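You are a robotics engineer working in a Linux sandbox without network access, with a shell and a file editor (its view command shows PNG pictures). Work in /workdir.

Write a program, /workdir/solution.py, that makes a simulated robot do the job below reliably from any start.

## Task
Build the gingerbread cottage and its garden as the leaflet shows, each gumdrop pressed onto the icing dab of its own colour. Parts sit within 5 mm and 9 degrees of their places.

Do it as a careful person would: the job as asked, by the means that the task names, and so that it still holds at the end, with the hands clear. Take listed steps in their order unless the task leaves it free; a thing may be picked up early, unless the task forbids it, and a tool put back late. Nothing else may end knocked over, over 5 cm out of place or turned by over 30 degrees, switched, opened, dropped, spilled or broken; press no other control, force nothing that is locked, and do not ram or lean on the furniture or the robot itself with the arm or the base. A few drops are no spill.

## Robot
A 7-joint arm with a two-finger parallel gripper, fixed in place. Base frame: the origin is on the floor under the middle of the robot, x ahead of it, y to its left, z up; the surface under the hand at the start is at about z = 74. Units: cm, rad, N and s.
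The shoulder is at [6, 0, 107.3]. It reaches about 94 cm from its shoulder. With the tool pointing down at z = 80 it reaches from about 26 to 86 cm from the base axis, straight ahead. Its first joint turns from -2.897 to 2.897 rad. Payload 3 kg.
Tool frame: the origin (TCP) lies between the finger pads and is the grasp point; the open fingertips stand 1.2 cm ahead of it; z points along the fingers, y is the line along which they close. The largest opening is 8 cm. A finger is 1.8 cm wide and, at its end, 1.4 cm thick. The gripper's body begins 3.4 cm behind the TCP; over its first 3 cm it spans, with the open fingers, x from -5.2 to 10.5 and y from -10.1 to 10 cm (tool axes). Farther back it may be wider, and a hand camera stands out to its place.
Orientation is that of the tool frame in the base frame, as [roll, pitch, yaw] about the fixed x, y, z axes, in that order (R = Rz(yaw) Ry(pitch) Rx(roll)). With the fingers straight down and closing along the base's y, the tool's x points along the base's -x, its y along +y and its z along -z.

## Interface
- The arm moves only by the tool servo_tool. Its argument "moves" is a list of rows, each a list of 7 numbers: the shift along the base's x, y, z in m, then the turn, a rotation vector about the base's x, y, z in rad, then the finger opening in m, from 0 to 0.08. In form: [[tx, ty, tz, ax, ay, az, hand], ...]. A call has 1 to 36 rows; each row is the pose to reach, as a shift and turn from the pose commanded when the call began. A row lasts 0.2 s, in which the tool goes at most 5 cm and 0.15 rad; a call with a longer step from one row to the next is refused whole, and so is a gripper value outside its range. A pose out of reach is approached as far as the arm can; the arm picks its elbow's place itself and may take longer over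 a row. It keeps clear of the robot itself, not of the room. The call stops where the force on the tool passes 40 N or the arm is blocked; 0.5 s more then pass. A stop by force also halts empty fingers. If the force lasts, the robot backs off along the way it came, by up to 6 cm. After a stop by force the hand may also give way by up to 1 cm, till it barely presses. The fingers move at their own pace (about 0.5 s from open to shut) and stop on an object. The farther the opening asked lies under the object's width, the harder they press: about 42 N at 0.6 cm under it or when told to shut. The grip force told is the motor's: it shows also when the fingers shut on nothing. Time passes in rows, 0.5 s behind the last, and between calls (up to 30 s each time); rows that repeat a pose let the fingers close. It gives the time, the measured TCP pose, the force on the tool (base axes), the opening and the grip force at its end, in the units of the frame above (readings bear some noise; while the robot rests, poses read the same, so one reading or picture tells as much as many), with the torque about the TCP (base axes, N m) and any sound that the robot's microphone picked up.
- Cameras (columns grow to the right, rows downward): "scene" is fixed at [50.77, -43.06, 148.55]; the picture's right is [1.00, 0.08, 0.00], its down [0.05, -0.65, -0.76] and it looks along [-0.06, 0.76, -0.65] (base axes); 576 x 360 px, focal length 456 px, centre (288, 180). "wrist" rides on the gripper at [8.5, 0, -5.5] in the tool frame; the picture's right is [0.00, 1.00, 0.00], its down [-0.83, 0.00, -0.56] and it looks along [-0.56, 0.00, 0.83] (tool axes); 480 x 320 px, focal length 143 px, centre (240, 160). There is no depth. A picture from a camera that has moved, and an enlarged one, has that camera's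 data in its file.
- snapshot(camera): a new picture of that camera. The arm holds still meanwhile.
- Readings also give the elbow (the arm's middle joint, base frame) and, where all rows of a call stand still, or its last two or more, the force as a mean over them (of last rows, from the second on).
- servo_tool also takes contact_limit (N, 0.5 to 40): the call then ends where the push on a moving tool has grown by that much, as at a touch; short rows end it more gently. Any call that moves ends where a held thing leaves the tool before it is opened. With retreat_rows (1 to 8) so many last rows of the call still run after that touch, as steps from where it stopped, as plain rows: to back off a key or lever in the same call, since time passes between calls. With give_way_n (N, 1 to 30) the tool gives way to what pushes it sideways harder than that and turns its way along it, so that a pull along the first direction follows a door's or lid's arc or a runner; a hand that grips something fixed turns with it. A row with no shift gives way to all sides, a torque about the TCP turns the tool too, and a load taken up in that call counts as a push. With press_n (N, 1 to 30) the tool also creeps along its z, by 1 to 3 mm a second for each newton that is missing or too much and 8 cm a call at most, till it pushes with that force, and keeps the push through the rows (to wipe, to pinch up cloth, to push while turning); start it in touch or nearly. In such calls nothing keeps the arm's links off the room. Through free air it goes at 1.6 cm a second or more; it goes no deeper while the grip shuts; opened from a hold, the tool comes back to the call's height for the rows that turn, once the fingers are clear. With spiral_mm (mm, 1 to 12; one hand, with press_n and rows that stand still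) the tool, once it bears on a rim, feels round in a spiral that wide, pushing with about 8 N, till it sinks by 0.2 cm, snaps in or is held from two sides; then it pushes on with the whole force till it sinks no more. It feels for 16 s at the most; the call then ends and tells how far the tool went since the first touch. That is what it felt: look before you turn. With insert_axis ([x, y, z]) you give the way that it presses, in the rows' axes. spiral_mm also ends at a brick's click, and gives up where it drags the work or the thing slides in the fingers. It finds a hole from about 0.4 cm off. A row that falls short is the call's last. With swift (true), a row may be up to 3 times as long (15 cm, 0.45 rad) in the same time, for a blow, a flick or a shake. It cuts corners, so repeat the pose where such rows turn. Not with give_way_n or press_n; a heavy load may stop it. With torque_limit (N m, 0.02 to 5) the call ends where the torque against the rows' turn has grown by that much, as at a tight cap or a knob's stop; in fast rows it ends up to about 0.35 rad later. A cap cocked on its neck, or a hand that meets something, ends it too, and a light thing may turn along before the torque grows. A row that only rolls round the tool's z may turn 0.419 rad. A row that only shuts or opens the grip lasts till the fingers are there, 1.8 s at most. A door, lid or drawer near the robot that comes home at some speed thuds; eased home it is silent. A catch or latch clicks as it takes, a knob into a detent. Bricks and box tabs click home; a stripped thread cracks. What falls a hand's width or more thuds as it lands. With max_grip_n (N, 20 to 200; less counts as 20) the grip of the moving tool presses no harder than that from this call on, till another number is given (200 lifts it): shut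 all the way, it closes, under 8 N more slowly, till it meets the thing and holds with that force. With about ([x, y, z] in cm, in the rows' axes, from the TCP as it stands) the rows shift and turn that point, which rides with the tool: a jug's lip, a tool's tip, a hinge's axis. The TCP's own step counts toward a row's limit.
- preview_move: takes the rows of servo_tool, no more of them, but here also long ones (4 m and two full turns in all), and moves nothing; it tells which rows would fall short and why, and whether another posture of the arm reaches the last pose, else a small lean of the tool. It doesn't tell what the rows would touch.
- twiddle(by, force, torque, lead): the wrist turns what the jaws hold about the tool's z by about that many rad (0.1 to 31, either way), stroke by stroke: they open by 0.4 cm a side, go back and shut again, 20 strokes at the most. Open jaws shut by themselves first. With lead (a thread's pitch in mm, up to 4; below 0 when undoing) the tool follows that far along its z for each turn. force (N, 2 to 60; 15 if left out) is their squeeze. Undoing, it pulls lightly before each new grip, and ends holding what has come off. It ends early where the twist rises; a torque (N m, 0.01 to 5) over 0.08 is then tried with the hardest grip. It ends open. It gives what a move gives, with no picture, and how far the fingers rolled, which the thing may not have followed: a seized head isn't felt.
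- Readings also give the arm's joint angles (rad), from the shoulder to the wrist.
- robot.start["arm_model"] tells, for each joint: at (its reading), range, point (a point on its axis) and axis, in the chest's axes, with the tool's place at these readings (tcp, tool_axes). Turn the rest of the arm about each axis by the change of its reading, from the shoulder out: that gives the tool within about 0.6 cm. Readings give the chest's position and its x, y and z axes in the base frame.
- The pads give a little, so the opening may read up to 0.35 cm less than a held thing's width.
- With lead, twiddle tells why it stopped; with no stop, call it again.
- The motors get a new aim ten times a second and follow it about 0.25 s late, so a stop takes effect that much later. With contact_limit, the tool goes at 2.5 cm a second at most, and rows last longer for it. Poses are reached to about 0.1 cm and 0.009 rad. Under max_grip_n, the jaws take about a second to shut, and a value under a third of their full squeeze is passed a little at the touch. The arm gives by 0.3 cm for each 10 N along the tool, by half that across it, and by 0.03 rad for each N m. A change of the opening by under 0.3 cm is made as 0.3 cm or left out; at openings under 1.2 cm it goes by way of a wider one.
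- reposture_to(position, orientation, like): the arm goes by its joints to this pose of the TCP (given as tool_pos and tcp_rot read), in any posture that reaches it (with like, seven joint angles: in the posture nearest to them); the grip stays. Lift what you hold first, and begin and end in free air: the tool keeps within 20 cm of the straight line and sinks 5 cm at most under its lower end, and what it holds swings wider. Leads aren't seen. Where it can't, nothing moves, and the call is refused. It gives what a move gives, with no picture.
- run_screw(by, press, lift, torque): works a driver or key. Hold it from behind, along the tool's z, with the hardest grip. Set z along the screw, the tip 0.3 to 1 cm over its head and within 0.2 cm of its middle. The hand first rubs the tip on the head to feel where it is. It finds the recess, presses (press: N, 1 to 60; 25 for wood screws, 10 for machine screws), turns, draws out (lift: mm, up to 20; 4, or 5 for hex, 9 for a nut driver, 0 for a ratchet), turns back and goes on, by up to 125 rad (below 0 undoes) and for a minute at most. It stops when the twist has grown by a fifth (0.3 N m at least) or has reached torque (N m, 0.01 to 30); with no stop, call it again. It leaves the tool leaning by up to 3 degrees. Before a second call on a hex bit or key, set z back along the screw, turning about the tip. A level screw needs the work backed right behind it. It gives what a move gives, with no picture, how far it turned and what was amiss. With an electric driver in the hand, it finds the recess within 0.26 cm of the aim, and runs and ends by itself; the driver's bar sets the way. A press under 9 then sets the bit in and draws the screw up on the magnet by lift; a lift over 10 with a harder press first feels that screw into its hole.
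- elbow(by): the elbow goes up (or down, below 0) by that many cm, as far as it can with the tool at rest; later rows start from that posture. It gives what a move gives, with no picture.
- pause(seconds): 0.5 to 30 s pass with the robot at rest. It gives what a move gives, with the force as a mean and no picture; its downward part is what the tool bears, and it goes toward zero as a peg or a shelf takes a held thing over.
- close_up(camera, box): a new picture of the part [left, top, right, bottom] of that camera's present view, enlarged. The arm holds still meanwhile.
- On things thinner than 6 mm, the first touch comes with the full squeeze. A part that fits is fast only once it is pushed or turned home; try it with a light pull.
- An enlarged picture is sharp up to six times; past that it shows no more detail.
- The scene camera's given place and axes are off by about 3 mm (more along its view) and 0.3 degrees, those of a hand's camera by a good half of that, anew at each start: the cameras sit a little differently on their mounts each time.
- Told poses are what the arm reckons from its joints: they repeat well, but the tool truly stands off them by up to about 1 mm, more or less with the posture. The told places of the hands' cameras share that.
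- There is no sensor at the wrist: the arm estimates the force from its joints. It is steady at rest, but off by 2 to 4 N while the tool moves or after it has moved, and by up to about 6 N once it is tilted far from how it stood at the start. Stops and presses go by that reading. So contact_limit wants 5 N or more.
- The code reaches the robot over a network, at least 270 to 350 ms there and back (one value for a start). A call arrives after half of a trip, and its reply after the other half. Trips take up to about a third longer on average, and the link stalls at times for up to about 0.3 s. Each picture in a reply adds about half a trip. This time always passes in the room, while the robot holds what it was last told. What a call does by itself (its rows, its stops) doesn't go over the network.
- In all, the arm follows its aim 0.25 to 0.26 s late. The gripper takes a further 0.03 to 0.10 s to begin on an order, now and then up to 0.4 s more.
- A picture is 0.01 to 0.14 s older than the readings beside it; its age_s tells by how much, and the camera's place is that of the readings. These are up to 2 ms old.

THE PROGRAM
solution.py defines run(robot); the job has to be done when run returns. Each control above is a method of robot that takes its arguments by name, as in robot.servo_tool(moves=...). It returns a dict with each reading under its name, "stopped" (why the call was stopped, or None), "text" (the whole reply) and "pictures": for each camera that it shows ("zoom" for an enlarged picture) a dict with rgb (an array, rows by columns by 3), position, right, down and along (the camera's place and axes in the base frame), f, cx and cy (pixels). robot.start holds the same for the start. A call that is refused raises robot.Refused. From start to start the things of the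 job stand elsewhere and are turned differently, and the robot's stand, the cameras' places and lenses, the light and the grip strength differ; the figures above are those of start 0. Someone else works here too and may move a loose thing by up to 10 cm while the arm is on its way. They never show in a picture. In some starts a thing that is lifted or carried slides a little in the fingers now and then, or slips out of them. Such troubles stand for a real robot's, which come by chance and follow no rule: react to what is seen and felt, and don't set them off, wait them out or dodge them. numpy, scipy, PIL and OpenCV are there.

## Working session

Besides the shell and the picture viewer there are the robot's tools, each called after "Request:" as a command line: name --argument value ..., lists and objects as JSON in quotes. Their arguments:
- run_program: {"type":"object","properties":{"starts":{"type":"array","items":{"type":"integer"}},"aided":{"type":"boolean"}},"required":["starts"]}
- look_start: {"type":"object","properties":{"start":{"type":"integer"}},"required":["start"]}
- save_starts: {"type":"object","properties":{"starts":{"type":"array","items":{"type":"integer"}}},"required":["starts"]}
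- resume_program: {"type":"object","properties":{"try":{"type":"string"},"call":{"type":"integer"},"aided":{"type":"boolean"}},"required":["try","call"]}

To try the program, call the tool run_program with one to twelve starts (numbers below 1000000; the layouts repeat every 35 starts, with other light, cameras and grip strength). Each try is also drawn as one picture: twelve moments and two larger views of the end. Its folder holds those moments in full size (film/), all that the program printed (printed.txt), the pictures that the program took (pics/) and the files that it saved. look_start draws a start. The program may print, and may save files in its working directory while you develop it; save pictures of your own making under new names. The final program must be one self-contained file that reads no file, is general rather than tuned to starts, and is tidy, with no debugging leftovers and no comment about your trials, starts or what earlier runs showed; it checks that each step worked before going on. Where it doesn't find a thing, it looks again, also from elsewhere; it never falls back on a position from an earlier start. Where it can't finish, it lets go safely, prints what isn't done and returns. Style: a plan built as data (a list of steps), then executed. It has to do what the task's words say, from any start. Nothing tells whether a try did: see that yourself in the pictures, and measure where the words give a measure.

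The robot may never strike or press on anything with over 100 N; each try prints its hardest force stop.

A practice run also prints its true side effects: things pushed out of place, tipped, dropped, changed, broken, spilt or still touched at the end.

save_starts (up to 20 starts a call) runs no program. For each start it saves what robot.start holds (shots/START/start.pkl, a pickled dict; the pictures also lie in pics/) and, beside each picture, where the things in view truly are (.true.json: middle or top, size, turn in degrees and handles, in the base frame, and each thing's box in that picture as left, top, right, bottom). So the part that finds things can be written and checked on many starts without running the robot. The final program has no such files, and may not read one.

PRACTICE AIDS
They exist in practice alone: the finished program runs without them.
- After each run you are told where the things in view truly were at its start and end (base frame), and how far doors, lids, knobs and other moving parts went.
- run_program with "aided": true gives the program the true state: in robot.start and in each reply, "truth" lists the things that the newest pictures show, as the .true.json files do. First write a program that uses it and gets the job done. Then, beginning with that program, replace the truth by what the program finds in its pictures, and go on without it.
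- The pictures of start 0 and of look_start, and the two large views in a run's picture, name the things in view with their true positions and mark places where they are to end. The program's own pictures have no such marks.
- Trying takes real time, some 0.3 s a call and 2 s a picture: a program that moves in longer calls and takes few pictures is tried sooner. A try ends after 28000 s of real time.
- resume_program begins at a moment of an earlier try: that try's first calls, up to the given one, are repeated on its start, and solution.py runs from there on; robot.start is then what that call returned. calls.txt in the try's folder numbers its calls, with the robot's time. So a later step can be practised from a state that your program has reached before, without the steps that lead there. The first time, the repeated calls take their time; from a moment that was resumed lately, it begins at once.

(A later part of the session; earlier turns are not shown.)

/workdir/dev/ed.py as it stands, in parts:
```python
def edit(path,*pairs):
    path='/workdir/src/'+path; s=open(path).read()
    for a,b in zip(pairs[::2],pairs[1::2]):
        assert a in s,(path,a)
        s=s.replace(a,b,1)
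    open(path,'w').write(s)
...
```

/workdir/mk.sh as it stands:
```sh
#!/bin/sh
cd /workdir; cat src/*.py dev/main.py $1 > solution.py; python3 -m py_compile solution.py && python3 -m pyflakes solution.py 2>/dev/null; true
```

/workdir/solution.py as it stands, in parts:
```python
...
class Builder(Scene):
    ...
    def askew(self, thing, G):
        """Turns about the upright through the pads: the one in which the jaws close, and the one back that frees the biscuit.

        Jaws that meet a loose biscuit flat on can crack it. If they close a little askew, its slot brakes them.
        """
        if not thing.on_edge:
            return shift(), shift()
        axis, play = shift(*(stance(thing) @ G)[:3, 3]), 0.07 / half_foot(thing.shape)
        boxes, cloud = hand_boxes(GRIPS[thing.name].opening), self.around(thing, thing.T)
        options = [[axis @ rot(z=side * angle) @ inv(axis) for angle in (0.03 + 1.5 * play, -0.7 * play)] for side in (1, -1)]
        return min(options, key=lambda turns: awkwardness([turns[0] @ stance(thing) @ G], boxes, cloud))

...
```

```bash
cd /workdir; cat src/c_view.py
```

```text
# ------------------------------------------------------------------ pictures

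# log(red / green), log(blue / green), their spread, least and most brightness, all against the board's white
COLOURS = {
    "table": (0.07, -0.34, 0.06, 0.3, 2), "tray": (-0.42, 0.24, 0.2, 0.2, 2), "white": (0, 0, 0.06, 0.55, 2),
    "paper": (0.02, -0.09, 0.06, 0.45, 2), "dark": (-0.09, 0.05, 0.14, 0, 0.38), "biscuit": (0.48, -0.47, 0.11, 0.12, 2),
    "pink": (0.45, 0.19, 0.11, 0.3, 2), "wafer": (0.24, -0.5, 0.06, 0.3, 2), "fir": (-0.5, -0.48, 0.15, 0.08, 2),
    "red": (1.1, 0.0, 0.25, 0.2, 2), "yellow": (0.18, -1.25, 0.25, 0.3, 2), "green": (-0.75, -0.64, 0.2, 0.2, 2),
    "purple": (0.53, 0.68, 0.2, 0.15, 2), "foil": (0, 0.04, 0.06, 0.3, 2),
}
MOUNT = shift(8.5, 0, -5.56) @ rot(y=-0.597) @ rot(z=np.pi / 2)


def strangeness(rgb, colour):
    """How many spreads the white-balanced pixels lie from the colour."""
    red, blue, spread, least, most = COLOURS[colour]
    logs = np.log(rgb + 0.01)
    bright = rgb.max(-1)
    hue = np.hypot(logs[..., 0] - logs[..., 1] - red, (logs[..., 2] - logs[..., 1] - blue) / 1.3) / spread
    return np.hypot(hue, np.maximum(np.maximum(least - bright, bright - most), 0) / 0.06)


def likeness(rgb, colour):
    return 1 / (1 + (strangeness(rgb, colour) / 1.7) ** 4)


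class View:
    """One picture of the wrist camera, white-balanced, with the camera's corrected pose."""

    def __init__(self, picture, white, amend, gap):
        self.told = shift(*picture["position"])
        axes = np.array([picture[key] for key in ("right", "down", "along")]).T
        self.told[:3, :3] = Rotation.from_matrix(axes).as_matrix()
        self.f, self.centre = picture["f"], np.array([picture["cx"], picture["cy"]]) - 0.5
        self.rgb = (np.asarray(picture["rgb"]) / white).astype(np.float32)
        self.T = self.told @ amend
        self.tool = self.told @ inv(MOUNT)
        boxes = hand_boxes(gap)[:9] + [-0.15, 0.15, -0.05, 0.05, -0.1, 0.15]
        self.hand = [block("white", *box).placed(self.tool) for box in boxes]

    @property
    def eye(self):
        return self.T[:3, 3]

    def project(self, points):
        local = apply(inv(self.T), points)
        return self.centre + self.f * local[..., :2] / np.maximum(local[..., 2:], 0.05)

    def sample(self, pixels):
        pixels = pixels.astype(np.float32)
        return cv2.remap(self.rgb, pixels[..., 0], pixels[..., 1], cv2.INTER_LINEAR, borderValue=(1, 0, 1))

    def shows(self, points, blockers=(), border=5):
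        pixels = self.project(points)
        seen = ((pixels > border) & (pixels < np.array(self.rgb.shape[1::-1]) - border)).all(1)
        for prism in [*blockers, *self.hand]:
            seen[seen] = ~prism.hides(self.eye, points[seen])
        return seen

    def top_view(self, centre, half, scale):
        """The level plane through centre as this picture shows it: rows along y, columns along x."""
        steps = (np.arange(2 * half + 1) - half) / scale
        return self.sample(self.project(centre + np.dstack([*np.meshgrid(steps, steps), np.zeros((len(steps),) * 2)])))


def stencil(prisms, eye, centre, half, scale):
    """Which prism, counted from 1, the top view round centre would show at each pixel."""
    labels = np.zeros((2 * half + 1,) * 2, np.uint8)
    floor = prisms[0].rings[..., 2].max()
    for label, prism in enumerate(prisms, 1):
        rings = prism.rings.copy()
        if label > 1:
            rings[..., 2] = np.maximum(rings[..., 2], floor)
        flat = eye + (rings - eye) * ((centre[2] - eye[2]) / np.minimum(rings[..., 2:] - eye[2], -1))
        low, high = np.round(((flat - centre)[..., :2] * scale + half) * 16).astype(np.int32)
        for polygon in (low, high, *np.stack([low, high, np.roll(high, -1, 0), np.roll(low, -1, 0)], 1)):
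            cv2.fillPoly(labels, [polygon], label, shift=4)
    return labels


def match(view, prisms, near, radius, yaws, scale, taken):
    """The best score, and its pose, of the prisms' coloured silhouette over places round near and the yaws."""
    corners = np.concatenate([prism.rings.reshape(-1, 3) for prism in prisms])
    centre = near + UP * prisms[0].rings[..., 2].max()
    slant = np.linalg.norm((view.eye - near)[:2]) / (view.eye[2] - near[2])
    size = 1.25 * np.linalg.norm(corners[:, :2], axis=1).max() + np.ptp(corners[:, 2]) * min(slant, 1.5) + 1.5
    half, span = int(size * scale), int(np.ceil(radius * scale))
    top = view.top_view(centre, half + span, scale)
    colours = np.array([""] + [prism.colour for prism in prisms])
    maps = {colour: likeness(top, colour) for colour in set(colours[1:])}
    ground = np.maximum(likeness(top, "table"), likeness(top, "tray")) - maps[colours[1]]
    steps = (np.arange(2 * span + 1) - span) / scale
    places = near[:2] + np.dstack(np.meshgrid(steps, steps))
    barred = np.zeros(places.shape[:2], bool)
    for T, extent in taken:
        barred |= (np.abs((places - T[:2, 3]) @ rot(z=yaw_of(T))[:2, :2]) < extent).all(2)
    best = (-1.0, shift(*near))
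    for yaw in yaws:
        labels = stencil([prism.placed(shift(*near) @ rot(z=yaw)) for prism in prisms], view.eye, centre, half, scale)
        away = cv2.distanceTransform((labels == 0).astype(np.uint8), cv2.DIST_L2, 3)
        ring = ((away > 0) & (away <= max(0.7 * scale, 2))).astype(np.float32)
        masks = {colour: (colours[labels] == colour).astype(np.float32) for colour in maps}
        weights = {colour: mask.sum() ** 0.3 for colour, mask in masks.items() if mask.any()}
        body = sum(cv2.matchTemplate(maps[colour], masks[colour] * (weight / masks[colour].sum()), cv2.TM_CCORR)
                   for colour, weight in weights.items()) / sum(weights.values())
        scores = body * (1 + cv2.matchTemplate(ground, ring / ring.sum(), cv2.TM_CCORR)) / 2
        scores[barred] = -1
        where = np.unravel_index(scores.argmax(), scores.shape)
        if scores[where] > best[0]:
            best = (float(scores[where]), shift(*places[where], near[2]) @ rot(z=yaw))
    return best


def search(view, prisms, near, radius, yaws, scale, taken=()):
    """Looks for a thing that stands within radius of near, but not in the `taken` rectangles (pose, half size)."""
    score, T = match(view, prisms, near, radius, yaws, scale, taken)
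    if np.linalg.norm(T[:3, 3] - near) > 3:
        score, T = match(view, prisms, T[:3, 3], 4, yaws, scale, taken)
    fine = yaw_of(T) + np.arange(-3, 4) * 0.035 if len(yaws) > 1 else yaws
    return match(view, prisms, T[:3, 3], 1.2, fine, 2 * scale, taken)


def trace(view, shape, T, reach, blockers):
    """For the marks in view: their points, their normals in the picture and up to three edges found along those."""
    points, along, first, second = (shape.marks @ T[:3, :3].T).transpose(1, 0, 2)
    points = points + T[:3, 3]
    sight = unit(view.eye - points)
    facing = np.sort([(first * sight).sum(1), (second * sight).sum(1)], 0)
    outline = facing[0] <= 0
    crease = (facing[0] > 0.2) & ((first * second).sum(1) < 0.6)
    keep = (facing[1] > 0) & (outline | crease) & (np.abs((along * sight).sum(1)) < 0.995)
    outward = unit(first + second)
    keep[keep] = view.shows((points + 0.1 * outward + 0.05 * sight)[keep], [*shape.placed(T), *blockers])
    for prism in blockers:
        alike = keep & outline & (shape.colours == prism.colour)
        if alike.any():
            keep[alike] = ~prism.hides(view.eye, (points + 0.06 * outward - 25 * sight)[alike])
    if not keep.any():
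        return None
    points, along, outward, outline, colours = (a[keep] for a in (points, along, outward, outline, shape.colours))
    pixels = view.project(points)
    tangent = unit(view.project(points + 0.01 * along) - pixels)
    normal = tangent[:, ::-1] * [1, -1]
    normal *= np.sign(((view.project(points + 0.01 * outward) - pixels) * normal).sum(1))[:, None]
    zoom = view.f / apply(inv(view.T), points)[:, 2]
    limit = np.clip(reach * zoom, 2.0, 45)
    steps = np.arange(-np.ceil(limit.max()) - 4, np.ceil(limit.max()) + 4.1, 0.5)
    lines = pixels[:, None] + steps[:, None] * normal[:, None]
    profile = sum(view.sample(lines + side * tangent[:, None]) for side in (-1.2, 0, 1.2)) / 3
    smooth = ndimage.gaussian_filter1d(profile, 1.5, axis=1)
    slope = np.linalg.norm(ndimage.gaussian_filter1d(profile, 1.8, axis=1, order=1), axis=2)
    strange = np.zeros_like(slope)
    for colour in set(colours):
        strange[colours == colour] = strangeness(smooth[colours == colour], colour)
    light = smooth.mean(2)
    inside, outside = np.roll(strange, 5, 1), np.roll(strange, -5, 1)
    drop = np.where((colours == "white")[:, None], (np.roll(light, 4, 1) - np.roll(light, -4, 1)) * 25, outside - inside)
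    suits = np.where(outline[:, None], np.clip(drop / 2, 0, 1), 0.5 * (outside < 2.2)) * (inside < 2.6)
    peak = (slope > np.roll(slope, 1, 1)) & (slope >= np.roll(slope, -1, 1)) & (np.abs(steps) <= limit[:, None])
    merit = peak * suits * np.clip(slope / 0.03 - 0.2, 0, 1) ** 0.5 * (1 + np.minimum(slope, 0.1) * 5) / 1.5
    rows, picks = np.arange(len(points))[:, None], np.clip(np.argsort(-merit, 1)[:, :3], 1, len(steps) - 2)
    a, b, c = (slope[rows, picks + k] for k in (-1, 0, 1))
    offsets = steps[picks] + 0.5 * np.clip(0.5 * (a - c) / (a - 2 * b + c - 1e-9), -1, 1)
    return dict(points=shape.marks[keep, 0], normal=normal, zoom=zoom, noise=np.hypot(0.35, 0.015 * zoom), outline=outline,
                merit=merit[rows, picks], found=(pixels * normal).sum(1)[:, None] + offsets)


def misfit(view, sighting, T, tolerance, swell=0.0):
    """Each mark's distance from the likeliest edge, in units of its noise, and the weight that it earns."""
    noise = sighting["noise"][:, None]
    expected = (view.project(apply(T, sighting["points"])) * sighting["normal"]).sum(1)[:, None]
    gaps = expected + swell * noise * sighting["outline"][:, None] - sighting["found"]
    weights = sighting["merit"] / (1 + (gaps / np.hypot(1.5 * noise, tolerance * sighting["zoom"][:, None])) ** 2) ** 2
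    rows, picks = np.arange(len(gaps)), weights.argmax(1)
    return (gaps / noise)[rows, picks], weights[rows, picks]


def adjust(views, shape, place, slack, reach, blockers=(), blur=1.0):
    """Fits numbers, expected within slack of zero, so that the shape's edges meet those in the pictures.

    place(numbers, view) gives the shape's pose for a view. Blur may swell the outline a little in each picture.
    Returns the numbers and the share of the outline that was found.
    """
    count = len(slack)
    slack = np.r_[slack, np.full(len(views), blur)]
    numbers = np.zeros(len(slack))
    for scope in (reach, reach / 2, min(reach / 4, 0.1)):
        sightings = [(k, view, trace(view, shape, place(numbers[:count], view), scope, blockers))
                     for k, view in enumerate(views, count)]
        sightings = [entry for entry in sightings if entry[2]]
        for tolerance in scope * np.array([0.8, 0.5, 0.3, 0.15, 0.1]):
            normal, pull = np.eye(len(slack)), -numbers / slack
            for k, view, sighting in sightings:
                gaps, weights = misfit(view, sighting, place(numbers[:count], view), tolerance, numbers[k])
                tries = numbers[:count] + 1e-3 * np.r_[np.zeros((1, count)), np.diag(slack[:count])]
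                pixels = np.array([view.project(apply(place(row, view), sighting["points"])) for row in tries])
                slopes = np.zeros((len(gaps), len(slack)))
                slopes[:, :count] = (((pixels[1:] - pixels[0]) * sighting["normal"]).sum(2) * 1e3 / sighting["noise"]).T
                slopes[:, k] = sighting["outline"] * blur
                weights = weights * min(1, 40 / len(gaps)) / (1 + (tolerance / 0.06) ** 2)
                normal += slopes.T @ (slopes * weights[:, None])
                pull -= slopes.T @ (gaps * weights)
            numbers = numbers + slack * np.linalg.solve(normal, pull)
    hits = []
    for k, view, sighting in sightings:
        gaps, weights = misfit(view, sighting, place(numbers[:count], view), 0.03, numbers[k])
        hits += list(((np.abs(gaps) < 3.5) & (weights > 0.01))[sighting["outline"]])
    return numbers[:count], sum(hits) / max(len(hits), 12)


def fit(views, shape, T, slack, reach, blockers=()):
    """The shape's pose near T; slack is how far it may be shifted along and turned about its own axes."""
    numbers, share = adjust(views, shape, lambda x, view: T @ pose(x[:3], x[3:]), slack, reach, blockers)
    return T @ pose(numbers[:3], numbers[3:]), share


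def slide(view, shape, hold, blockers):
    """How far a held part has slid out along the fingers, going by the ends of its outline."""
    slides = np.arange(-0.1, 1.0, 0.025)
    sighting = trace(view, shape, view.tool @ shift(z=0.35) @ hold, 0.7, blockers)
    if sighting is None:
        return 0.0
    expected = np.array([(view.project(apply(view.tool @ shift(z=z) @ hold, sighting["points"])) * sighting["normal"]).sum(1)
                         for z in slides])
    rate = np.abs(expected[-1] - expected[0]) / np.ptp(slides) + 1e-6
    gaps = (expected[..., None] - sighting["found"]) / rate[:, None]
    votes = (sighting["merit"] / (1 + (gaps / 0.08) ** 2) ** 2).max(2)
    scores = votes[:, sighting["outline"] & (rate > 0.3 * sighting["zoom"])].sum(1)
    return slides[scores.argmax()] if scores.max() > scores[np.abs(slides) < 0.13].max() + 0.9 else 0.0


class Camera:
    """The wrist camera. Every picture also tells the arm where its commanded pose really lies."""

    def __init__(self, arm):
        self.arm = arm
        self.white = np.array([200.0, 200.0, 195.0])
        self.amend = np.eye(4)
        self.lens = View(arm.robot.start["pictures"]["wrist"], self.white, self.amend, arm.gap)

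    def shoot(self, points):
        """A picture that is enlarged to just hold the points."""
        size = np.array(self.lens.rgb.shape[1::-1], float)
        self.lens.T = self.arm.aim @ MOUNT
        pixels = np.clip(self.lens.project(points), 0, size)
        half = size * np.clip(1.12 * (np.ptp(pixels, axis=0) / size).max(), 1 / 6, 1) / 2
        middle = np.clip((pixels.min(0) + pixels.max(0)) / 2, half, size - half)
        reply = self.arm.robot.close_up(camera="wrist", box=[float(v) for v in (*middle - half, *middle + half)])
        view = View(reply["pictures"]["zoom"], self.white, self.amend, self.arm.gap)
        self.arm.rebase(view.tool)
        return view

    def balance(self, view, whites):
        """Takes these colours of the picture as white, in it and from now on."""
        tint = np.median(whites, 0)
        view.rgb /= tint
        self.white = self.white * tint

    def calibrate(self):
        """Finds how the camera sits on its mount from where it sees the finger pads."""
        gap = self.arm.jaws(3.0)
        view = self.shoot(apply(self.arm.aim, 1.2 * pads(gap).cloud))
        view.hand = view.hand[2:]
        numbers, share = adjust([view], pads(gap), lambda x, _: view.told @ inv(pose(x[:3], x[3:])) @ inv(MOUNT),
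                                [0.15] * 3 + [0.002] * 3, 0.4)
        if share > 0.5:
            self.amend = pose(numbers[:3], numbers[3:])
        return share > 0.5
```

```bash
cd /workdir; python3 - <<'E'
import sys; sys.path.insert(0,'dev'); from ed import *
edit(F,"for angle in (0.03 + 1.5 * play, -0.7 * play)]","for angle in (min(0.02 + 2.6 * play, 0.12), -0.7 * play)]")
E
./mk.sh; grep -n "2.6 \* play" solution.py | cut -c1-60; cat dev/sum.py | head -40
```

```text
1249:        options = [[axis @ rot(z=side * angle) @ inv(ax
import sys,glob,re
for d in sorted(glob.glob(f'/workdir/runs/{sys.argv[1]}*')):
    o=d.split('/')[-1]+':'; P=None
    for l in open(d+'/log.txt'):
        w=l.split()
        if len(w)<2 or not w[0].isdigit(): continue
        n=w[0]
        if w[1]=='===': o+=f' |{n} '+''.join(x[:3] for x in w[3:w.index('clock')][:1])+' '
        elif w[1]=='stage': o+=('s' if w[2]=='None' else 'S')+(f'{float(w[3]):.2f}'[1:] if float(w[3])>.15 else '')
        elif w[1]=='entry': o+='e'
        elif w[1]=='slid': o+=f'~{float(w[3]):.1f}'
        elif w[1]=='pinch': o+='P' if float(w[2])>.52 else ''
        elif w[1]=='gauge': o+=('G' if w[2]!='None' else '')+(f'g{float(w[3]):.2f}' if abs(float(w[3]))>.1 else '')
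        elif w[1]=='sight' and w[2]=='False': o+='B'
        elif w[1]=='inspect':
            if float(w[2])>.22 or float(w[3])>.06: o+=f'({float(w[2]):.2f} r{float(w[3]):.2f})'
        elif w[1]=='trouble': o+=f'<{n} '+' '.join(w[2:])[:70].replace('the ','')+'>'
        elif w[1]=='SOUND': o+=f'!' if 'snap' in l else f'<{n} {l.strip().split("SOUND")[1][-40:]}>'
        elif w[1]=='press': P=l
        elif w[1]=='STOP' and 'as much as was asked' not in l: o+=f'<{n} STOP {l.split(":")[1][:32] if ":" in l else l[:50]}>'
        elif w[1]=='EXC': o+=' EXC '+[x for x in open(d+'/log.txt').read().split('EXC')[1].split('\n') if x.strip()][-2][-80:]
        elif w[1]=='END': o+=f' END {n}'
    p=open(d+'/printed.txt').read().strip()
    print(o+('\n   PRINTED: '+p[-300:] if p else ''))
```

Request:
run_program --starts '[192,201,204,205,206,207,208,209,210,211]' --aided true

```text
start 192: the program ran to its end; ended at 511 s after 246 calls; force stops 0; side effects: gb ridge broken; picture: runs/190_start192/film.png
truly, at the start (base frame, cm): iced cake board middle [48.1, 44.4, 75.1], turned -43.0 degrees; gingerbread side wall middle [33.3, 65.2, 78.2], turned 21.0 degrees; doorway gable middle [30.6, 72.2, 79.7], turned 21.0 degrees; gingerbread roof panel middle [22.6, 52.9, 75.0], turned 57.0 degrees; gingerbread fence middle [66.3, 35.5, 76.9], turned 45.0 degrees; gingerbread side wall middle [34.7, 61.6, 78.2], turned 21.0 degrees; window gable middle [32.0, 68.7, 79.7], turned 21.0 degrees; gingerbread roof panel middle [9.2, 71.0, 75.0], turned -91.0 degrees; gingerbread fence middle [68.9, 33.0, 76.9], turned 45.0 degrees; forked tree half middle [76.5, 25.3, 78.8], turned 45.0 degrees; pointed tree half middle [74.0, 27.9, 79.1], turned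 45.0 degrees; red gingerbread door middle [71.4, 30.4, 77.3], turned 45.0 degrees; wafer roll middle [75.9, 9.5, 74.7], turned -79.0 degrees; red gumdrop middle [43.4, 24.7, 75.0], turned -80.0 degrees; yellow gumdrop middle [68.8, 47.1, 75.0], turned -6.0 degrees; green gumdrop middle [56.7, 9.2, 75.0], turned -125.0 degrees
truly, at the end (base frame, cm): iced cake board middle [48.1, 44.4, 75.1], turned -43.0 degrees; gingerbread side wall middle [50.2, 47.2, 78.4], turned 47.0 degrees; doorway gable middle [43.8, 46.6, 80.9], turned -43.0 degrees; gingerbread roof panel middle [50.1, 47.3, 83.9], turned 136.0 degrees; gingerbread fence middle [66.3, 35.4, 76.9], turned 47.0 degrees; gingerbread side wall middle [44.1, 52.9, 78.4], turned 47.0 degrees; window gable middle [50.4, 53.5, 80.9], turned 137.0 degrees; gingerbread roof panel middle [44.1, 52.7, 83.9], turned 136.0 degrees; gingerbread fence middle [68.8, 32.9, 76.9], turned 46.0 degrees; forked tree half middle [76.5, 25.3, 78.8], turned 45.0 degrees; pointed tree half middle [74.0, 27.9, 79.1], turned 46.0 degrees; red gingerbread door middle [41.3, 46.1, 77.5], turned -133.0 degrees; wafer roll middle [-416.7, -2439.6, -6000.0], turned -79.0 degrees; red gumdrop middle [43.4, 24.7, 75.0], turned -80.0 degrees; yellow gumdrop middle [68.8, 47.1, 75.0], turned -6.0 degrees; green gumdrop middle [56.7, 9.2, 75.0], turned -125.0 degrees
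Stopped because something broke. Not done: wafer, forked tree, pointed tree, fence, fence, red gumdrop, yellow gumdrop, green gumdrop, purple gumdrop.

start 201: the program ran to its end; ended at 1159 s after 550 calls; force stops 0; side effects: none; picture: runs/190_start201/film.png
truly, at the start (base frame, cm): iced cake board middle [46.8, 31.6, 75.1], turned 46.0 degrees; gingerbread side wall middle [33.9, 53.1, 78.2], turned 54.0 degrees; doorway gable middle [27.7, 57.5, 79.7], turned 54.0 degrees; gingerbread roof panel middle [20.4, 40.4, 75.0], turned 82.0 degrees; gingerbread fence middle [64.0, 24.8, 76.9], turned 46.0 degrees; gingerbread side wall middle [37.0, 50.9, 78.2], turned 54.0 degrees; window gable middle [30.8, 55.3, 79.7], turned 54.0 degrees; gingerbread roof panel middle [19.3, 66.7, 75.0], turned 9.0 degrees; gingerbread fence middle [66.6, 22.3, 76.9], turned 46.0 degrees; forked tree half middle [74.4, 14.8, 78.8], turned 46.0 degrees; pointed tree half middle [71.8, 17.3, 79.1], turned 46.0 degrees; red gingerbread door middle [69.2, 19.8, 77.3], turned 46.0 degrees; wafer roll middle [52.7, 2.3, 74.7], turned 110.0 degrees; red gumdrop middle [63.8, 12.9, 75.5], turned 71.0 degrees; yellow gumdrop middle [59.7, 15.9, 75.5], turned 91.0 degrees; green gumdrop middle [78.9, 9.2, 75.0], turned 172.0 degrees
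truly, at the end (base frame, cm): iced cake board middle [46.8, 31.6, 75.1], turned 46.0 degrees; doorway gable middle [44.7, 27.5, 80.9], turned 46.0 degrees; gingerbread roof panel middle [38.5, 27.8, 83.9], turned 46.0 degrees; gingerbread fence middle [54.4, 25.9, 77.1], turned -134.0 degrees; window gable middle [37.8, 34.1, 80.9], turned 46.0 degrees; gingerbread roof panel middle [44.0, 33.7, 83.9], turned -134.0 degrees; gingerbread fence middle [46.7, 17.8, 77.1], turned 46.0 degrees; forked tree half middle [49.1, 41.9, 79.0], turned -134.0 degrees; pointed tree half middle [49.1, 42.0, 80.3], turned 136.0 degrees; red gingerbread door middle [45.0, 24.9, 77.5], turned 136.0 degrees; wafer roll middle [41.2, 30.9, 86.6], turned 46.0 degrees; red gumdrop middle [52.3, 29.8, 77.2], turned -153.0 degrees; yellow gumdrop middle [53.8, 34.6, 77.2], turned 63.0 degrees; green gumdrop middle [57.8, 31.5, 77.2], turned 55.0 degrees; purple gumdrop middle [58.6, 36.4, 77.2], turned -73.0 degrees; narrow slotted block middle [69.0, 19.5, 75.0], turned -42.0 degrees

start 204: the program ran to its end; ended at 1111 s after 523 calls; force stops 0; side effects: none; picture: runs/190_start204/film.png
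truly, at the start (base frame, cm): iced cake board middle [42.7, 39.1, 75.1], turned -46.0 degrees; gingerbread side wall middle [34.2, 66.9, 78.2], turned 62.0 degrees; doorway gable middle [27.5, 70.5, 79.7], turned 62.0 degrees; gingerbread roof panel middle [21.5, 50.8, 75.0], turned 50.0 degrees; gingerbread fence middle [67.0, 31.6, 76.9], turned 41.0 degrees; gingerbread side wall middle [37.6, 65.1, 78.2], turned 62.0 degrees; window gable middle [30.9, 68.7, 79.7], turned 62.0 degrees; gingerbread roof panel middle [8.6, 60.7, 75.0], turned -85.0 degrees; gingerbread fence middle [69.3, 28.8, 76.9], turned 41.0 degrees; forked tree half middle [76.3, 20.6, 78.8], turned 41.0 degrees; pointed tree half middle [74.0, 23.4, 79.1], turned 41.0 degrees; red gingerbread door middle [71.7, 26.1, 77.3], turned 41.0 degrees; wafer roll middle [60.0, 3.0, 74.7], turned 44.0 degrees; red gumdrop middle [36.7, 23.0, 75.0], turned 171.0 degrees; yellow gumdrop middle [58.0, 23.4, 75.3], turned 86.0 degrees; green gumdrop middle [62.3, 41.0, 75.0], turned -10.0 degrees
truly, at the end (base frame, cm): iced cake board middle [42.8, 39.3, 75.1], turned -46.0 degrees; gingerbread side wall middle [45.1, 41.9, 78.4], turned -136.0 degrees; doorway gable middle [38.7, 41.6, 80.9], turned -46.0 degrees; gingerbread roof panel middle [39.2, 47.8, 83.9], turned -46.0 degrees; gingerbread fence middle [36.9, 31.7, 77.1], turned 134.0 degrees; gingerbread side wall middle [39.2, 48.0, 78.4], turned -136.0 degrees; window gable middle [45.6, 48.3, 80.9], turned 134.0 degrees; gingerbread roof panel middle [45.0, 42.0, 83.9], turned -46.0 degrees; gingerbread fence middle [29.0, 39.7, 77.1], turned 135.0 degrees; forked tree half middle [53.0, 36.7, 79.0], turned 134.0 degrees; pointed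 tree half middle [53.0, 36.7, 80.3], turned -136.0 degrees; red gingerbread door middle [36.1, 41.2, 77.5], turned -135.0 degrees; wafer roll middle [42.2, 44.9, 86.6], turned -46.0 degrees; red gumdrop middle [40.8, 33.8, 77.2], turned 68.0 degrees; yellow gumdrop middle [45.5, 32.2, 77.2], turned 80.0 degrees; green gumdrop middle [42.3, 28.3, 77.2], turned 51.0 degrees

start 205: the program ran to its end; ended at 920 s after 448 calls; force stops 0; side effects: none; picture: runs/190_start205/film.png
truly, at the start (base frame, cm): iced cake board middle [49.8, 37.0, 75.1], turned -43.0 degrees; gingerbread side wall middle [34.1, 58.1, 78.2], turned 55.0 degrees; doorway gable middle [27.8, 62.4, 79.7], turned 55.0 degrees; gingerbread roof panel middle [19.0, 40.9, 75.0], turned 47.0 degrees; gingerbread fence middle [73.9, 27.3, 76.9], turned 22.0 degrees; gingerbread side wall middle [37.2, 55.9, 78.2], turned 55.0 degrees; window gable middle [30.9, 60.2, 79.7], turned 55.0 degrees; gingerbread roof panel middle [8.4, 54.9, 75.0], turned 110.0 degrees; gingerbread fence middle [75.3, 24.0, 76.9], turned 22.0 degrees; forked tree half middle [79.3, 14.0, 78.8], turned 22.0 degrees; pointed tree half middle [78.0, 17.3, 79.1], turned 22.0 degrees; red gingerbread door middle [76.6, 20.7, 77.3], turned 22.0 degrees; wafer roll middle [41.6, 16.1, 74.7], turned -6.0 degrees; red gumdrop middle [81.0, 4.3, 75.0], turned -13.0 degrees; yellow gumdrop middle [60.4, -2.7, 75.0], turned 173.0 degrees; green gumdrop middle [60.3, 21.7, 75.0], turned -101.0 degrees
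truly, at the end (base frame, cm): iced cake board middle [49.8, 37.0, 75.1], turned -43.0 degrees; gingerbread side wall middle [52.0, 39.8, 78.4], turned -133.0 degrees; doorway gable middle [45.7, 39.2, 80.9], turned 137.0 degrees; gingerbread roof panel middle [45.9, 45.3, 83.9], turned -43.0 degrees; gingerbread fence middle [44.1, 29.2, 77.1], turned 137.0 degrees; gingerbread side wall middle [45.9, 45.6, 78.4], turned -133.0 degrees; window gable middle [52.3, 46.1, 80.9], turned -43.0 degrees; gingerbread roof panel middle [51.9, 39.9, 83.9], turned 137.0 degrees; gingerbread fence middle [36.0, 37.0, 77.1], turned -43.0 degrees; forked tree half middle [60.1, 34.8, 79.0], turned 137.0 degrees; pointed tree half middle [60.1, 34.8, 80.3], turned 46.0 degrees; red gingerbread door middle [43.0, 38.7, 77.5], turned 47.0 degrees; wafer roll middle [49.0, 42.6, 86.6], turned -43.0 degrees; red gumdrop middle [48.0, 31.5, 77.2], turned 21.0 degrees; yellow gumdrop middle [52.8, 30.0, 77.2], turned 129.0 degrees; green gumdrop middle [49.7, 26.0, 77.2], turned 143.0 degrees

start 206: the program ran to its end; ended at 936 s after 436 calls; force stops 0; side effects: none; picture: runs/190_start206/film.png
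truly, at the start (base frame, cm): iced cake board middle [47.2, 50.0, 75.1], turned -141.0 degrees; gingerbread side wall middle [31.4, 71.9, 78.2], turned 54.0 degrees; doorway gable middle [25.3, 76.4, 79.7], turned 54.0 degrees; gingerbread roof panel middle [19.3, 56.2, 75.0], turned -152.0 degrees; gingerbread fence middle [66.3, 39.5, 76.9], turned 54.0 degrees; gingerbread side wall middle [34.5, 69.6, 78.2], turned 54.0 degrees; window gable middle [28.4, 74.1, 79.7], turned 54.0 degrees; gingerbread roof panel middle [9.5, 80.0, 75.0], turned -59.0 degrees; gingerbread fence middle [69.3, 37.4, 76.9], turned 54.0 degrees; forked tree half middle [78.0, 31.1, 78.8], turned 54.0 degrees; pointed tree half middle [75.1, 33.2, 79.1], turned 54.0 degrees; red gingerbread door middle [72.2, 35.3, 77.3], turned 54.0 degrees; wafer roll middle [50.0, 28.5, 74.7], turned 141.0 degrees; red gumdrop middle [58.4, 18.5, 75.0], turned -94.0 degrees; yellow gumdrop middle [36.9, 33.2, 75.0], turned -132.0 degrees; green gumdrop middle [58.6, 10.7, 75.0], turned -22.0 degrees
truly, at the end (base frame, cm): iced cake board middle [47.2, 50.1, 75.1], turned -141.0 degrees; doorway gable middle [49.9, 53.8, 80.9], turned -141.0 degrees; gingerbread roof panel middle [49.7, 47.7, 83.9], turned -140.0 degrees; gingerbread fence middle [40.2, 56.6, 77.1], turned 39.0 degrees; gingerbread roof panel middle [56.0, 52.8, 83.9], turned -140.0 degrees; gingerbread fence middle [49.0, 63.7, 77.1], turned 39.0 degrees; forked tree half middle [43.7, 40.0, 79.0], turned 39.0 degrees; pointed tree half middle [43.7, 40.0, 80.3], turned 130.0 degrees; wafer roll middle [52.9, 50.2, 86.6], turned 40.0 degrees; red gumdrop middle [42.0, 52.5, 77.2], turned -68.0 degrees; yellow gumdrop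 middle [39.9, 48.0, 77.2], turned -153.0 degrees; green gumdrop middle [36.3, 51.5, 77.2], turned -103.0 degrees; purple gumdrop middle [34.9, 46.7, 77.2], turned -39.0 degrees; wide slotted block middle [29.9, 72.9, 75.0], turned -38.0 degrees

start 207: the program ran to its end; ended at 945 s after 441 calls; force stops 0; side effects: none; picture: runs/190_start207/film.png
truly, at the start (base frame, cm): iced cake board middle [53.8, 47.3, 75.1], turned -53.0 degrees; gingerbread side wall middle [38.3, 72.9, 78.2], turned 37.0 degrees; doorway gable middle [33.7, 79.0, 79.7], turned 37.0 degrees; gingerbread roof panel middle [28.1, 59.7, 75.0], turned 33.0 degrees; gingerbread fence middle [72.3, 35.7, 76.9], turned 45.0 degrees; gingerbread side wall middle [40.6, 69.9, 78.2], turned 37.0 degrees; window gable middle [36.0, 75.9, 79.7], turned 37.0 degrees; gingerbread roof panel middle [11.9, 69.4, 75.0], turned 42.0 degrees; gingerbread fence middle [74.8, 33.1, 76.9], turned 45.0 degrees; forked tree half middle [82.5, 25.5, 78.8], turned 45.0 degrees; pointed tree half middle [79.9, 28.1, 79.1], turned 45.0 degrees; red gingerbread door middle [77.4, 30.6, 77.3], turned 45.0 degrees; wafer roll middle [55.6, 22.4, 74.7], turned -44.0 degrees; red gumdrop middle [70.6, 8.4, 75.0], turned -61.0 degrees; yellow gumdrop middle [83.7, 38.3, 75.0], turned -10.0 degrees; green gumdrop middle [73.2, 23.6, 75.5], turned -80.0 degrees
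truly, at the end (base frame, cm): iced cake board middle [53.9, 47.4, 75.1], turned -53.0 degrees; gingerbread side wall middle [56.4, 49.7, 78.4], turned 37.0 degrees; doorway gable middle [50.0, 50.1, 80.9], turned 127.0 degrees; gingerbread roof panel middle [56.3, 49.8, 83.9], turned 127.0 degrees; gingerbread fence middle [47.1, 40.6, 77.1], turned 127.0 degrees; gingerbread side wall middle [51.3, 56.4, 78.4], turned 37.0 degrees; window gable middle [57.7, 56.0, 80.9], turned 127.0 degrees; gingerbread roof panel middle [51.3, 56.2, 83.9], turned -53.0 degrees; gingerbread fence middle [40.2, 49.6, 77.1], turned 127.0 degrees; forked tree half middle [63.7, 43.6, 79.0], turned 127.0 degrees; pointed tree half middle [63.8, 43.5, 80.3], turned -143.0 degrees; red gingerbread door middle [47.5, 50.2, 77.5], turned 37.0 degrees; wafer roll middle [53.8, 53.0, 86.6], turned 127.0 degrees; red gumdrop middle [51.2, 42.2, 77.2], turned -172.0 degrees; yellow gumdrop middle [55.7, 40.0, 77.2], turned 87.0 degrees; green gumdrop middle [52.0, 36.6, 77.2], turned -73.0 degrees

start 208: the program ran to its end; ended at 524 s after 256 calls; force stops 0; side effects: gb tree1 broken; picture: runs/190_start208/film.png
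truly, at the start (base frame, cm): iced cake board middle [33.3, 48.0, 75.1], turned -45.0 degrees; gingerbread side wall middle [18.3, 72.5, 78.2], turned 35.0 degrees; doorway gable middle [14.0, 78.7, 79.7], turned 35.0 degrees; gingerbread roof panel middle [7.5, 59.2, 75.0], turned -180.0 degrees; gingerbread fence middle [52.2, 34.9, 76.9], turned 47.0 degrees; gingerbread side wall middle [20.5, 69.4, 78.2], turned 35.0 degrees; window gable middle [16.1, 75.6, 79.7], turned 35.0 degrees; gingerbread roof panel middle [-4.3, 71.4, 75.0], turned 53.0 degrees; gingerbread fence middle [54.8, 32.5, 76.9], turned 47.0 degrees; forked tree half middle [62.6, 25.0, 78.8], turned 47.0 degrees; pointed tree half middle [60.0, 27.5, 79.1], turned 47.0 degrees; red gingerbread door middle [57.4, 30.0, 77.3], turned 47.0 degrees; wafer roll middle [74.2, 27.8, 74.7], turned -107.0 degrees; red gumdrop middle [72.2, 19.0, 75.0], turned -156.0 degrees; yellow gumdrop middle [33.5, 19.5, 75.0], turned 76.0 degrees; green gumdrop middle [40.6, 29.8, 75.0], turned 139.0 degrees
truly, at the end (base frame, cm): iced cake board middle [33.3, 48.0, 75.1], turned -45.0 degrees; gingerbread side wall middle [35.6, 50.7, 78.4], turned -135.0 degrees; doorway gable middle [29.2, 50.3, 80.9], turned -45.0 degrees; gingerbread roof panel middle [35.4, 50.8, 83.9], turned -45.0 degrees; gingerbread fence middle [51.8, 34.7, 76.9], turned 49.0 degrees; gingerbread side wall middle [29.7, 56.6, 78.4], turned 45.0 degrees; window gable middle [36.0, 57.0, 80.9], turned -45.0 degrees; gingerbread roof panel middle [29.7, 56.5, 83.9], turned -45.0 degrees; gingerbread fence middle [54.7, 32.4, 76.9], turned 49.0 degrees; forked tree half middle [43.5, 45.5, 79.0], turned 135.0 degrees; pointed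 tree half middle [-289.9, -2298.1, -5995.7], turned 52.0 degrees; red gingerbread door middle [26.6, 49.9, 77.5], turned -135.0 degrees; wafer roll middle [32.4, 53.5, 86.6], turned 135.0 degrees; red gumdrop middle [72.2, 19.0, 75.0], turned -156.0 degrees; yellow gumdrop middle [33.5, 19.5, 75.0], turned 76.0 degrees; green gumdrop middle [40.6, 29.8, 75.0], turned 139.0 degrees
Stopped because something broke. Not done: pointed tree, fence, fence, red gumdrop, yellow gumdrop, green gumdrop, purple gumdrop.

start 209: the program ran to its end; ended at 1014 s after 464 calls; force stops 0; side effects: none; picture: runs/190_start209/film.png
truly, at the start (base frame, cm): iced cake board middle [39.9, 38.8, 75.1], turned -131.0 degrees; gingerbread side wall middle [29.7, 62.1, 78.2], turned 58.0 degrees; doorway gable middle [23.2, 66.1, 79.7], turned 58.0 degrees; gingerbread roof panel middle [14.5, 50.3, 75.0], turned -84.0 degrees; gingerbread fence middle [67.0, 32.0, 76.9], turned 52.0 degrees; gingerbread side wall middle [32.9, 60.1, 78.2], turned 58.0 degrees; window gable middle [26.5, 64.1, 79.7], turned 58.0 degrees; gingerbread roof panel middle [10.3, 75.9, 75.0], turned 150.0 degrees; gingerbread fence middle [69.8, 29.8, 76.9], turned 52.0 degrees; forked tree half middle [78.3, 23.2, 78.8], turned 52.0 degrees; pointed tree half middle [75.5, 25.4, 79.1], turned 52.0 degrees; red gingerbread door middle [72.6, 27.6, 77.3], turned 52.0 degrees; wafer roll middle [72.1, 6.7, 74.7], turned -45.0 degrees; red gumdrop middle [63.1, 38.9, 75.0], turned 96.0 degrees; yellow gumdrop middle [49.1, 24.3, 75.2], turned 162.0 degrees; green gumdrop middle [52.6, 13.3, 75.0], turned 136.0 degrees
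truly, at the end (base frame, cm): iced cake board middle [39.9, 38.9, 75.1], turned -131.0 degrees; doorway gable middle [41.9, 43.1, 80.9], turned -131.0 degrees; gingerbread roof panel middle [48.2, 43.1, 83.9], turned 49.0 degrees; gingerbread fence middle [32.0, 44.2, 77.1], turned 49.0 degrees; gingerbread roof panel middle [42.9, 36.9, 83.9], turned 49.0 degrees; gingerbread fence middle [39.4, 52.7, 77.1], turned -131.0 degrees; forked tree half middle [38.2, 28.5, 79.0], turned -131.0 degrees; pointed tree half middle [38.2, 28.5, 80.3], turned -41.0 degrees; wafer roll middle [45.5, 40.0, 86.6], turned -131.0 degrees; red gumdrop middle [34.4, 40.4, 77.2], turned 114.0 degrees; yellow gumdrop middle [33.1, 35.6, 77.2], turned 3.0 degrees; green gumdrop middle [29.0, 38.5, 77.2], turned 4.0 degrees; purple gumdrop middle [28.4, 33.5, 77.2], turned 177.0 degrees; wide slotted block middle [28.0, 63.2, 75.0], turned -32.0 degrees

start 210: the program ran to its end; ended at 952 s after 440 calls; force stops 0; side effects: none; picture: runs/190_start210/film.png
truly, at the start (base frame, cm): iced cake board middle [46.5, 36.5, 75.1], turned -43.0 degrees; gingerbread side wall middle [35.7, 60.8, 78.2], turned 54.0 degrees; doorway gable middle [29.6, 65.3, 79.7], turned 54.0 degrees; gingerbread roof panel middle [21.5, 50.0, 75.0], turned -109.0 degrees; gingerbread fence middle [71.6, 34.4, 76.9], turned 36.0 degrees; gingerbread side wall middle [38.8, 58.6, 78.2], turned 54.0 degrees; window gable middle [32.7, 63.0, 79.7], turned 54.0 degrees; gingerbread roof panel middle [17.3, 73.9, 75.0], turned -48.0 degrees; gingerbread fence middle [73.8, 31.5, 76.9], turned 36.0 degrees; forked tree half middle [80.2, 22.8, 78.8], turned 36.0 degrees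; pointed tree half middle [78.0, 25.7, 79.1], turned 36.0 degrees; red gingerbread door middle [75.9, 28.6, 77.3], turned 36.0 degrees; wafer roll middle [54.0, 9.5, 74.7], turned -9.0 degrees; red gumdrop middle [66.5, 38.7, 75.0], turned -114.0 degrees; yellow gumdrop middle [38.3, 21.2, 75.0], turned -45.0 degrees; green gumdrop middle [61.2, 20.7, 75.5], turned 50.0 degrees
truly, at the end (base frame, cm): iced cake board middle [46.5, 36.5, 75.1], turned -43.0 degrees; gingerbread side wall middle [48.7, 39.3, 78.4], turned -133.0 degrees; doorway gable middle [42.4, 38.7, 80.9], turned -43.0 degrees; gingerbread roof panel middle [48.6, 39.4, 83.9], turned -43.0 degrees; gingerbread fence middle [40.9, 28.7, 77.1], turned 137.0 degrees; gingerbread side wall middle [42.6, 45.1, 78.4], turned -133.0 degrees; window gable middle [48.9, 45.7, 80.9], turned 137.0 degrees; gingerbread roof panel middle [42.6, 44.8, 83.9], turned -43.0 degrees; gingerbread fence middle [32.7, 36.4, 77.1], turned -43.0 degrees; forked tree half middle [56.8, 34.4, 79.0], turned 137.0 degrees; pointed tree half middle [56.8, 34.5, 80.3], turned -133.0 degrees; red gingerbread door middle [39.7, 38.2, 77.5], turned 47.0 degrees; wafer roll middle [45.6, 42.1, 86.6], turned 137.0 degrees; red gumdrop middle [44.8, 31.0, 77.2], turned -79.0 degrees; yellow gumdrop middle [49.5, 29.6, 77.2], turned -179.0 degrees; green gumdrop middle [46.5, 25.6, 77.2], turned 54.0 degrees

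start 211: the program ran to its end; ended at 932 s after 421 calls; force stops 0; side effects: gb fence1 broken; picture: runs/190_start211/film.png
truly, at the start (base frame, cm): iced cake board middle [43.9, 35.8, 75.1], turned -44.0 degrees; gingerbread side wall middle [25.5, 57.0, 78.2], turned 28.0 degrees; doorway gable middle [21.9, 63.7, 79.7], turned 28.0 degrees; gingerbread roof panel middle [14.3, 45.2, 75.0], turned 66.0 degrees; gingerbread fence middle [63.3, 28.0, 76.9], turned 40.0 degrees; gingerbread side wall middle [27.3, 53.7, 78.2], turned 28.0 degrees; window gable middle [23.7, 60.3, 79.7], turned 28.0 degrees; gingerbread roof panel middle [6.8, 67.4, 75.0], turned 138.0 degrees; gingerbread fence middle [65.6, 25.3, 76.9], turned 40.0 degrees; forked tree half middle [72.6, 17.0, 78.8], turned 40.0 degrees; pointed tree half middle [70.3, 19.8, 79.1], turned 40.0 degrees; red gingerbread door middle [67.9, 22.5, 77.3], turned 40.0 degrees; wafer roll middle [87.9, 15.0, 74.7], turned 24.0 degrees; red gumdrop middle [38.1, 14.2, 75.0], turned 81.0 degrees; yellow gumdrop middle [50.2, 8.4, 75.5], turned 123.0 degrees; green gumdrop middle [67.8, 9.4, 75.0], turned 149.0 degrees
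truly, at the end (base frame, cm): iced cake board middle [43.9, 35.9, 75.1], turned -45.0 degrees; gingerbread side wall middle [46.2, 38.6, 78.4], turned 45.0 degrees; doorway gable middle [39.8, 38.1, 80.9], turned -45.0 degrees; gingerbread roof panel middle [46.1, 38.7, 83.9], turned -45.0 degrees; gingerbread fence middle [63.1, 28.2, 76.9], turned 47.0 degrees; gingerbread side wall middle [40.2, 44.5, 78.4], turned -135.0 degrees; gingerbread roof panel middle [40.3, 44.4, 83.9], turned 135.0 degrees; gingerbread fence middle [-137.4, -2167.3, -5997.9], turned 46.0 degrees; forked tree half middle [54.2, 33.5, 79.0], turned 136.0 degrees; pointed tree half middle [54.2, 33.5, 80.3], turned -134.0 degrees; red gingerbread door middle [37.2, 37.7, 77.5], turned -135.0 degrees; wafer roll middle [43.1, 41.4, 86.6], turned -45.0 degrees; red gumdrop middle [38.1, 14.2, 75.0], turned 81.0 degrees; yellow gumdrop middle [50.2, 8.4, 75.5], turned 123.0 degrees; green gumdrop middle [67.8, 9.4, 75.0], turned 149.0 degrees; purple gumdrop middle [29.7, 27.2, 75.0], turned -100.0 degrees
Stopped because something broke. Not done: fence, fence, red gumdrop, yellow gumdrop, green gumdrop, purple gumdrop.
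```

```bash
cd /workdir; python3 dev/sum.py 190_ | cut -c1-520; for s in 192 208 211; do echo == $s; grep -n -B7 -A2 "crash" runs/190_start$s/log.txt | cut -c1-150; done
```

```text
190_start192: |17 wal es |47 wal es |76 win es |98 doo es |120 doo eS.38<150 door doesn't go into its place>es |196 roo es |215 roo es |234 waf <242  heard: crash><242 STOP  the held thing left the tool; t><242 something has slipped out of fingers> END 246
   PRINTED: Stopped because something broke. Not done: wafer, forked tree, pointed tree, fence, fence, red gumdrop, yellow gumdrop, green gumdrop, purple gumdrop.
190_start201: |19 wal es |50 wal es |81 win es |104 doo es |126 doo es |158 roo es |179 roo ees |206 waf es |225 for eS.66<252 forked tree doesn't go into its place>es |294 poi es |316 fen es(0.62 r0.18)<345 fence doesn't sit in its place>es |377 fen es(0.87 r0.20)<407 fence doesn't sit in its place>es |439 red es.19! |467 yel es.17! |494 gre es! |522 pur es! END 550
190_start204: |19 wal es |49 wal es |79 win es |101 doo es |123 doo g0.25es.23<153 door doesn't go into its place><172 fingers met something beside door>g0.11es |213 roo es |232 roo es |251 waf es |270 for es |299 poi es |322 fen es |352 fen es |381 red es(0.26 r0.02)<413 red gumdrop doesn't snap on>es! |444 yel es.18! |470 gre es! |496 pur es.20! END 523
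190_start205: |17 wal es |49 wal es(0.23 r0.06) |80 win es |105 doo es |127 doo es |161 roo es |180 roo es |199 waf <208 STOP  the held thing left the tool; t><208 something has slipped out of fingers>~0.3~0.3es |230 for es |259 poi es |282 fen es |311 fen es |340 red es! |365 yel es! |391 gre es! |419 pur es! END 448
190_start206: |17 wal es |49 wal es |78 win es |102 doo es |126 doo es |158 roo es |179 roo es |198 waf es |217 for es |246 poi es |268 fen es |297 fen es |326 red es! |353 yel es! |380 gre es! |408 pur es! END 436
190_start207: |19 wal es |48 wal es |77 win es |100 doo es |123 doo es |156 roo es |175 roo es |194 waf es(0.26 r0.00) |214 for es |243 poi es |266 fen es |295 fen es |324 red es! |352 yel BeS.32! |383 gre eS! |412 pur eS! END 441
190_start208: |17 wal es |48 wal es |78 win es |100 doo es |122 doo es |155 roo es |176 roo es |195 waf es(0.29 r0.01) |214 for es |243 poi <252  heard: crash><255 fingers missed pointed tree> END 256
   PRINTED: Stopped because something broke. Not done: pointed tree, fence, fence, red gumdrop, yellow gumdrop, green gumdrop, purple gumdrop.
190_start209: |17 wal es |49 wal es |80 win es |104 doo <116 STOP  the held thing left the tool; t><116 something has slipped out of fingers>es |144 doo es |176 roo es |196 roo es |215 waf ~0.1~0.1es |236 for es |266 poi es |288 fen es |318 fen es |347 red <353 red gumdrop has been moved>es! |383 yel ~0.1es.25! |409 gre ~0.2eS! |436 pur ~0.2~0.2es! END 464
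190_start210: |19 wal es |49 wal es |79 win es |102 doo es |124 doo es |161 roo es |181 roo es |200 waf es |220 for es |249 poi es |274 fen es |303 fen es |334 red es! |359 yel es! |385 gre es! |411 pur es! END 440
190_start211: |19 wal es |49 wal es |78 win es |101 doo es |126 doo es.23<158 door doesn't go into its place>es |202 roo <213 STOP  the held thing left the tool; t><213 something has slipped out of fingers><221 roof has been moved>es |242 roo es |261 waf <269 fingers met something beside wafer>~0.3eees.27 |300 for <312 STOP  the held thing left the tool; t><312 something has slipped out of fingers>es |348 poi es |371 fen es.23<398 fence doesn't go into its place><417  heard: crash><420 fingers missed fence> END 421
   PRINTED: Stopped because something broke. Not done: fence, fence, red gumdrop, yellow gumdrop, green gumdrop, purple gumdrop.
== 192
174-234 inspect 0.195 0.014
175-234 === STEP wafer clock 485.2
176-236 spot wafer 0.749 [0.143 0.0 0.0]
177-236 refit wafer 0.844 [-0.047 0.085 0.018] [-0.0 -0.004 -0.012]
178-236 choose wafer 0.073 [0.0 -0.0 1.65] -0.0 1.0
179-239 refit wafer 0.938 [-0.264 0.021 -0.057] [0.0 -0.01 0.001]
180-239 refit wafer 0.891 [0.075 0.0 0.108] [-0.0 -0.01 -0.0]
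181:242 SOUND heard: crash
182-242 STOP stopped in row 1: the held thing left the tool; the commanded pose is now the measured one [0.2, 0.0, 0.5]
183-242 trouble something has slipped out of the fingers
== 208
185-243 examine 0.822 [0.019 -0.029 0.052] [-0.0 0.002 0.002]
186-243 inspect 0.064 0.003
187-243 === STEP pointed tree clock 494.1
188-245 spot small rack 0.659 [0.0 0.25 -0.002]
189-245 refit small rack 0.857 [-0.116 -0.123 0.003] [-0.0 0.0 -0.015]
190-245 choose pointed tree 0.0 [0.0 -0.0 8.5] -0.0 1.0
191-249 refit pointed tree 0.955 [0.002 0.082 -0.001] [0.008 0.0 -0.016]
192:252 SOUND heard: crash
193-252 wedged 0.74 18.2
194-253 gripped 0.74 17.5
== 211
295-403 refit small rack 0.958 [-0.077 0.051 -0.011] [0.0 -0.0 0.001]
296-408 spot small rack 0.603 [-0.25 0.0 -0.0]
297-408 refit small rack 0.911 [-0.106 -0.166 -0.003] [-0.0 0.0 -0.005]
298-410 refit small rack 0.909 [-0.071 -0.002 0.0] [0.0 -0.0 0.0]
299-410 examine 0.955 [-1.435 -0.022 -0.034] [0.0 -0.009 0.008]
300-410 choose fence 2.265 [0.88 0.0 3.27] 0.435 -0.9
301-414 refit fence 1.0 [0.032 -0.024 -0.005] [-0.002 -0.001 -0.008]
302:417 SOUND heard: crash
303-417 wedged 0.68 24.7
304-418 gripped 0.68 24.5
```

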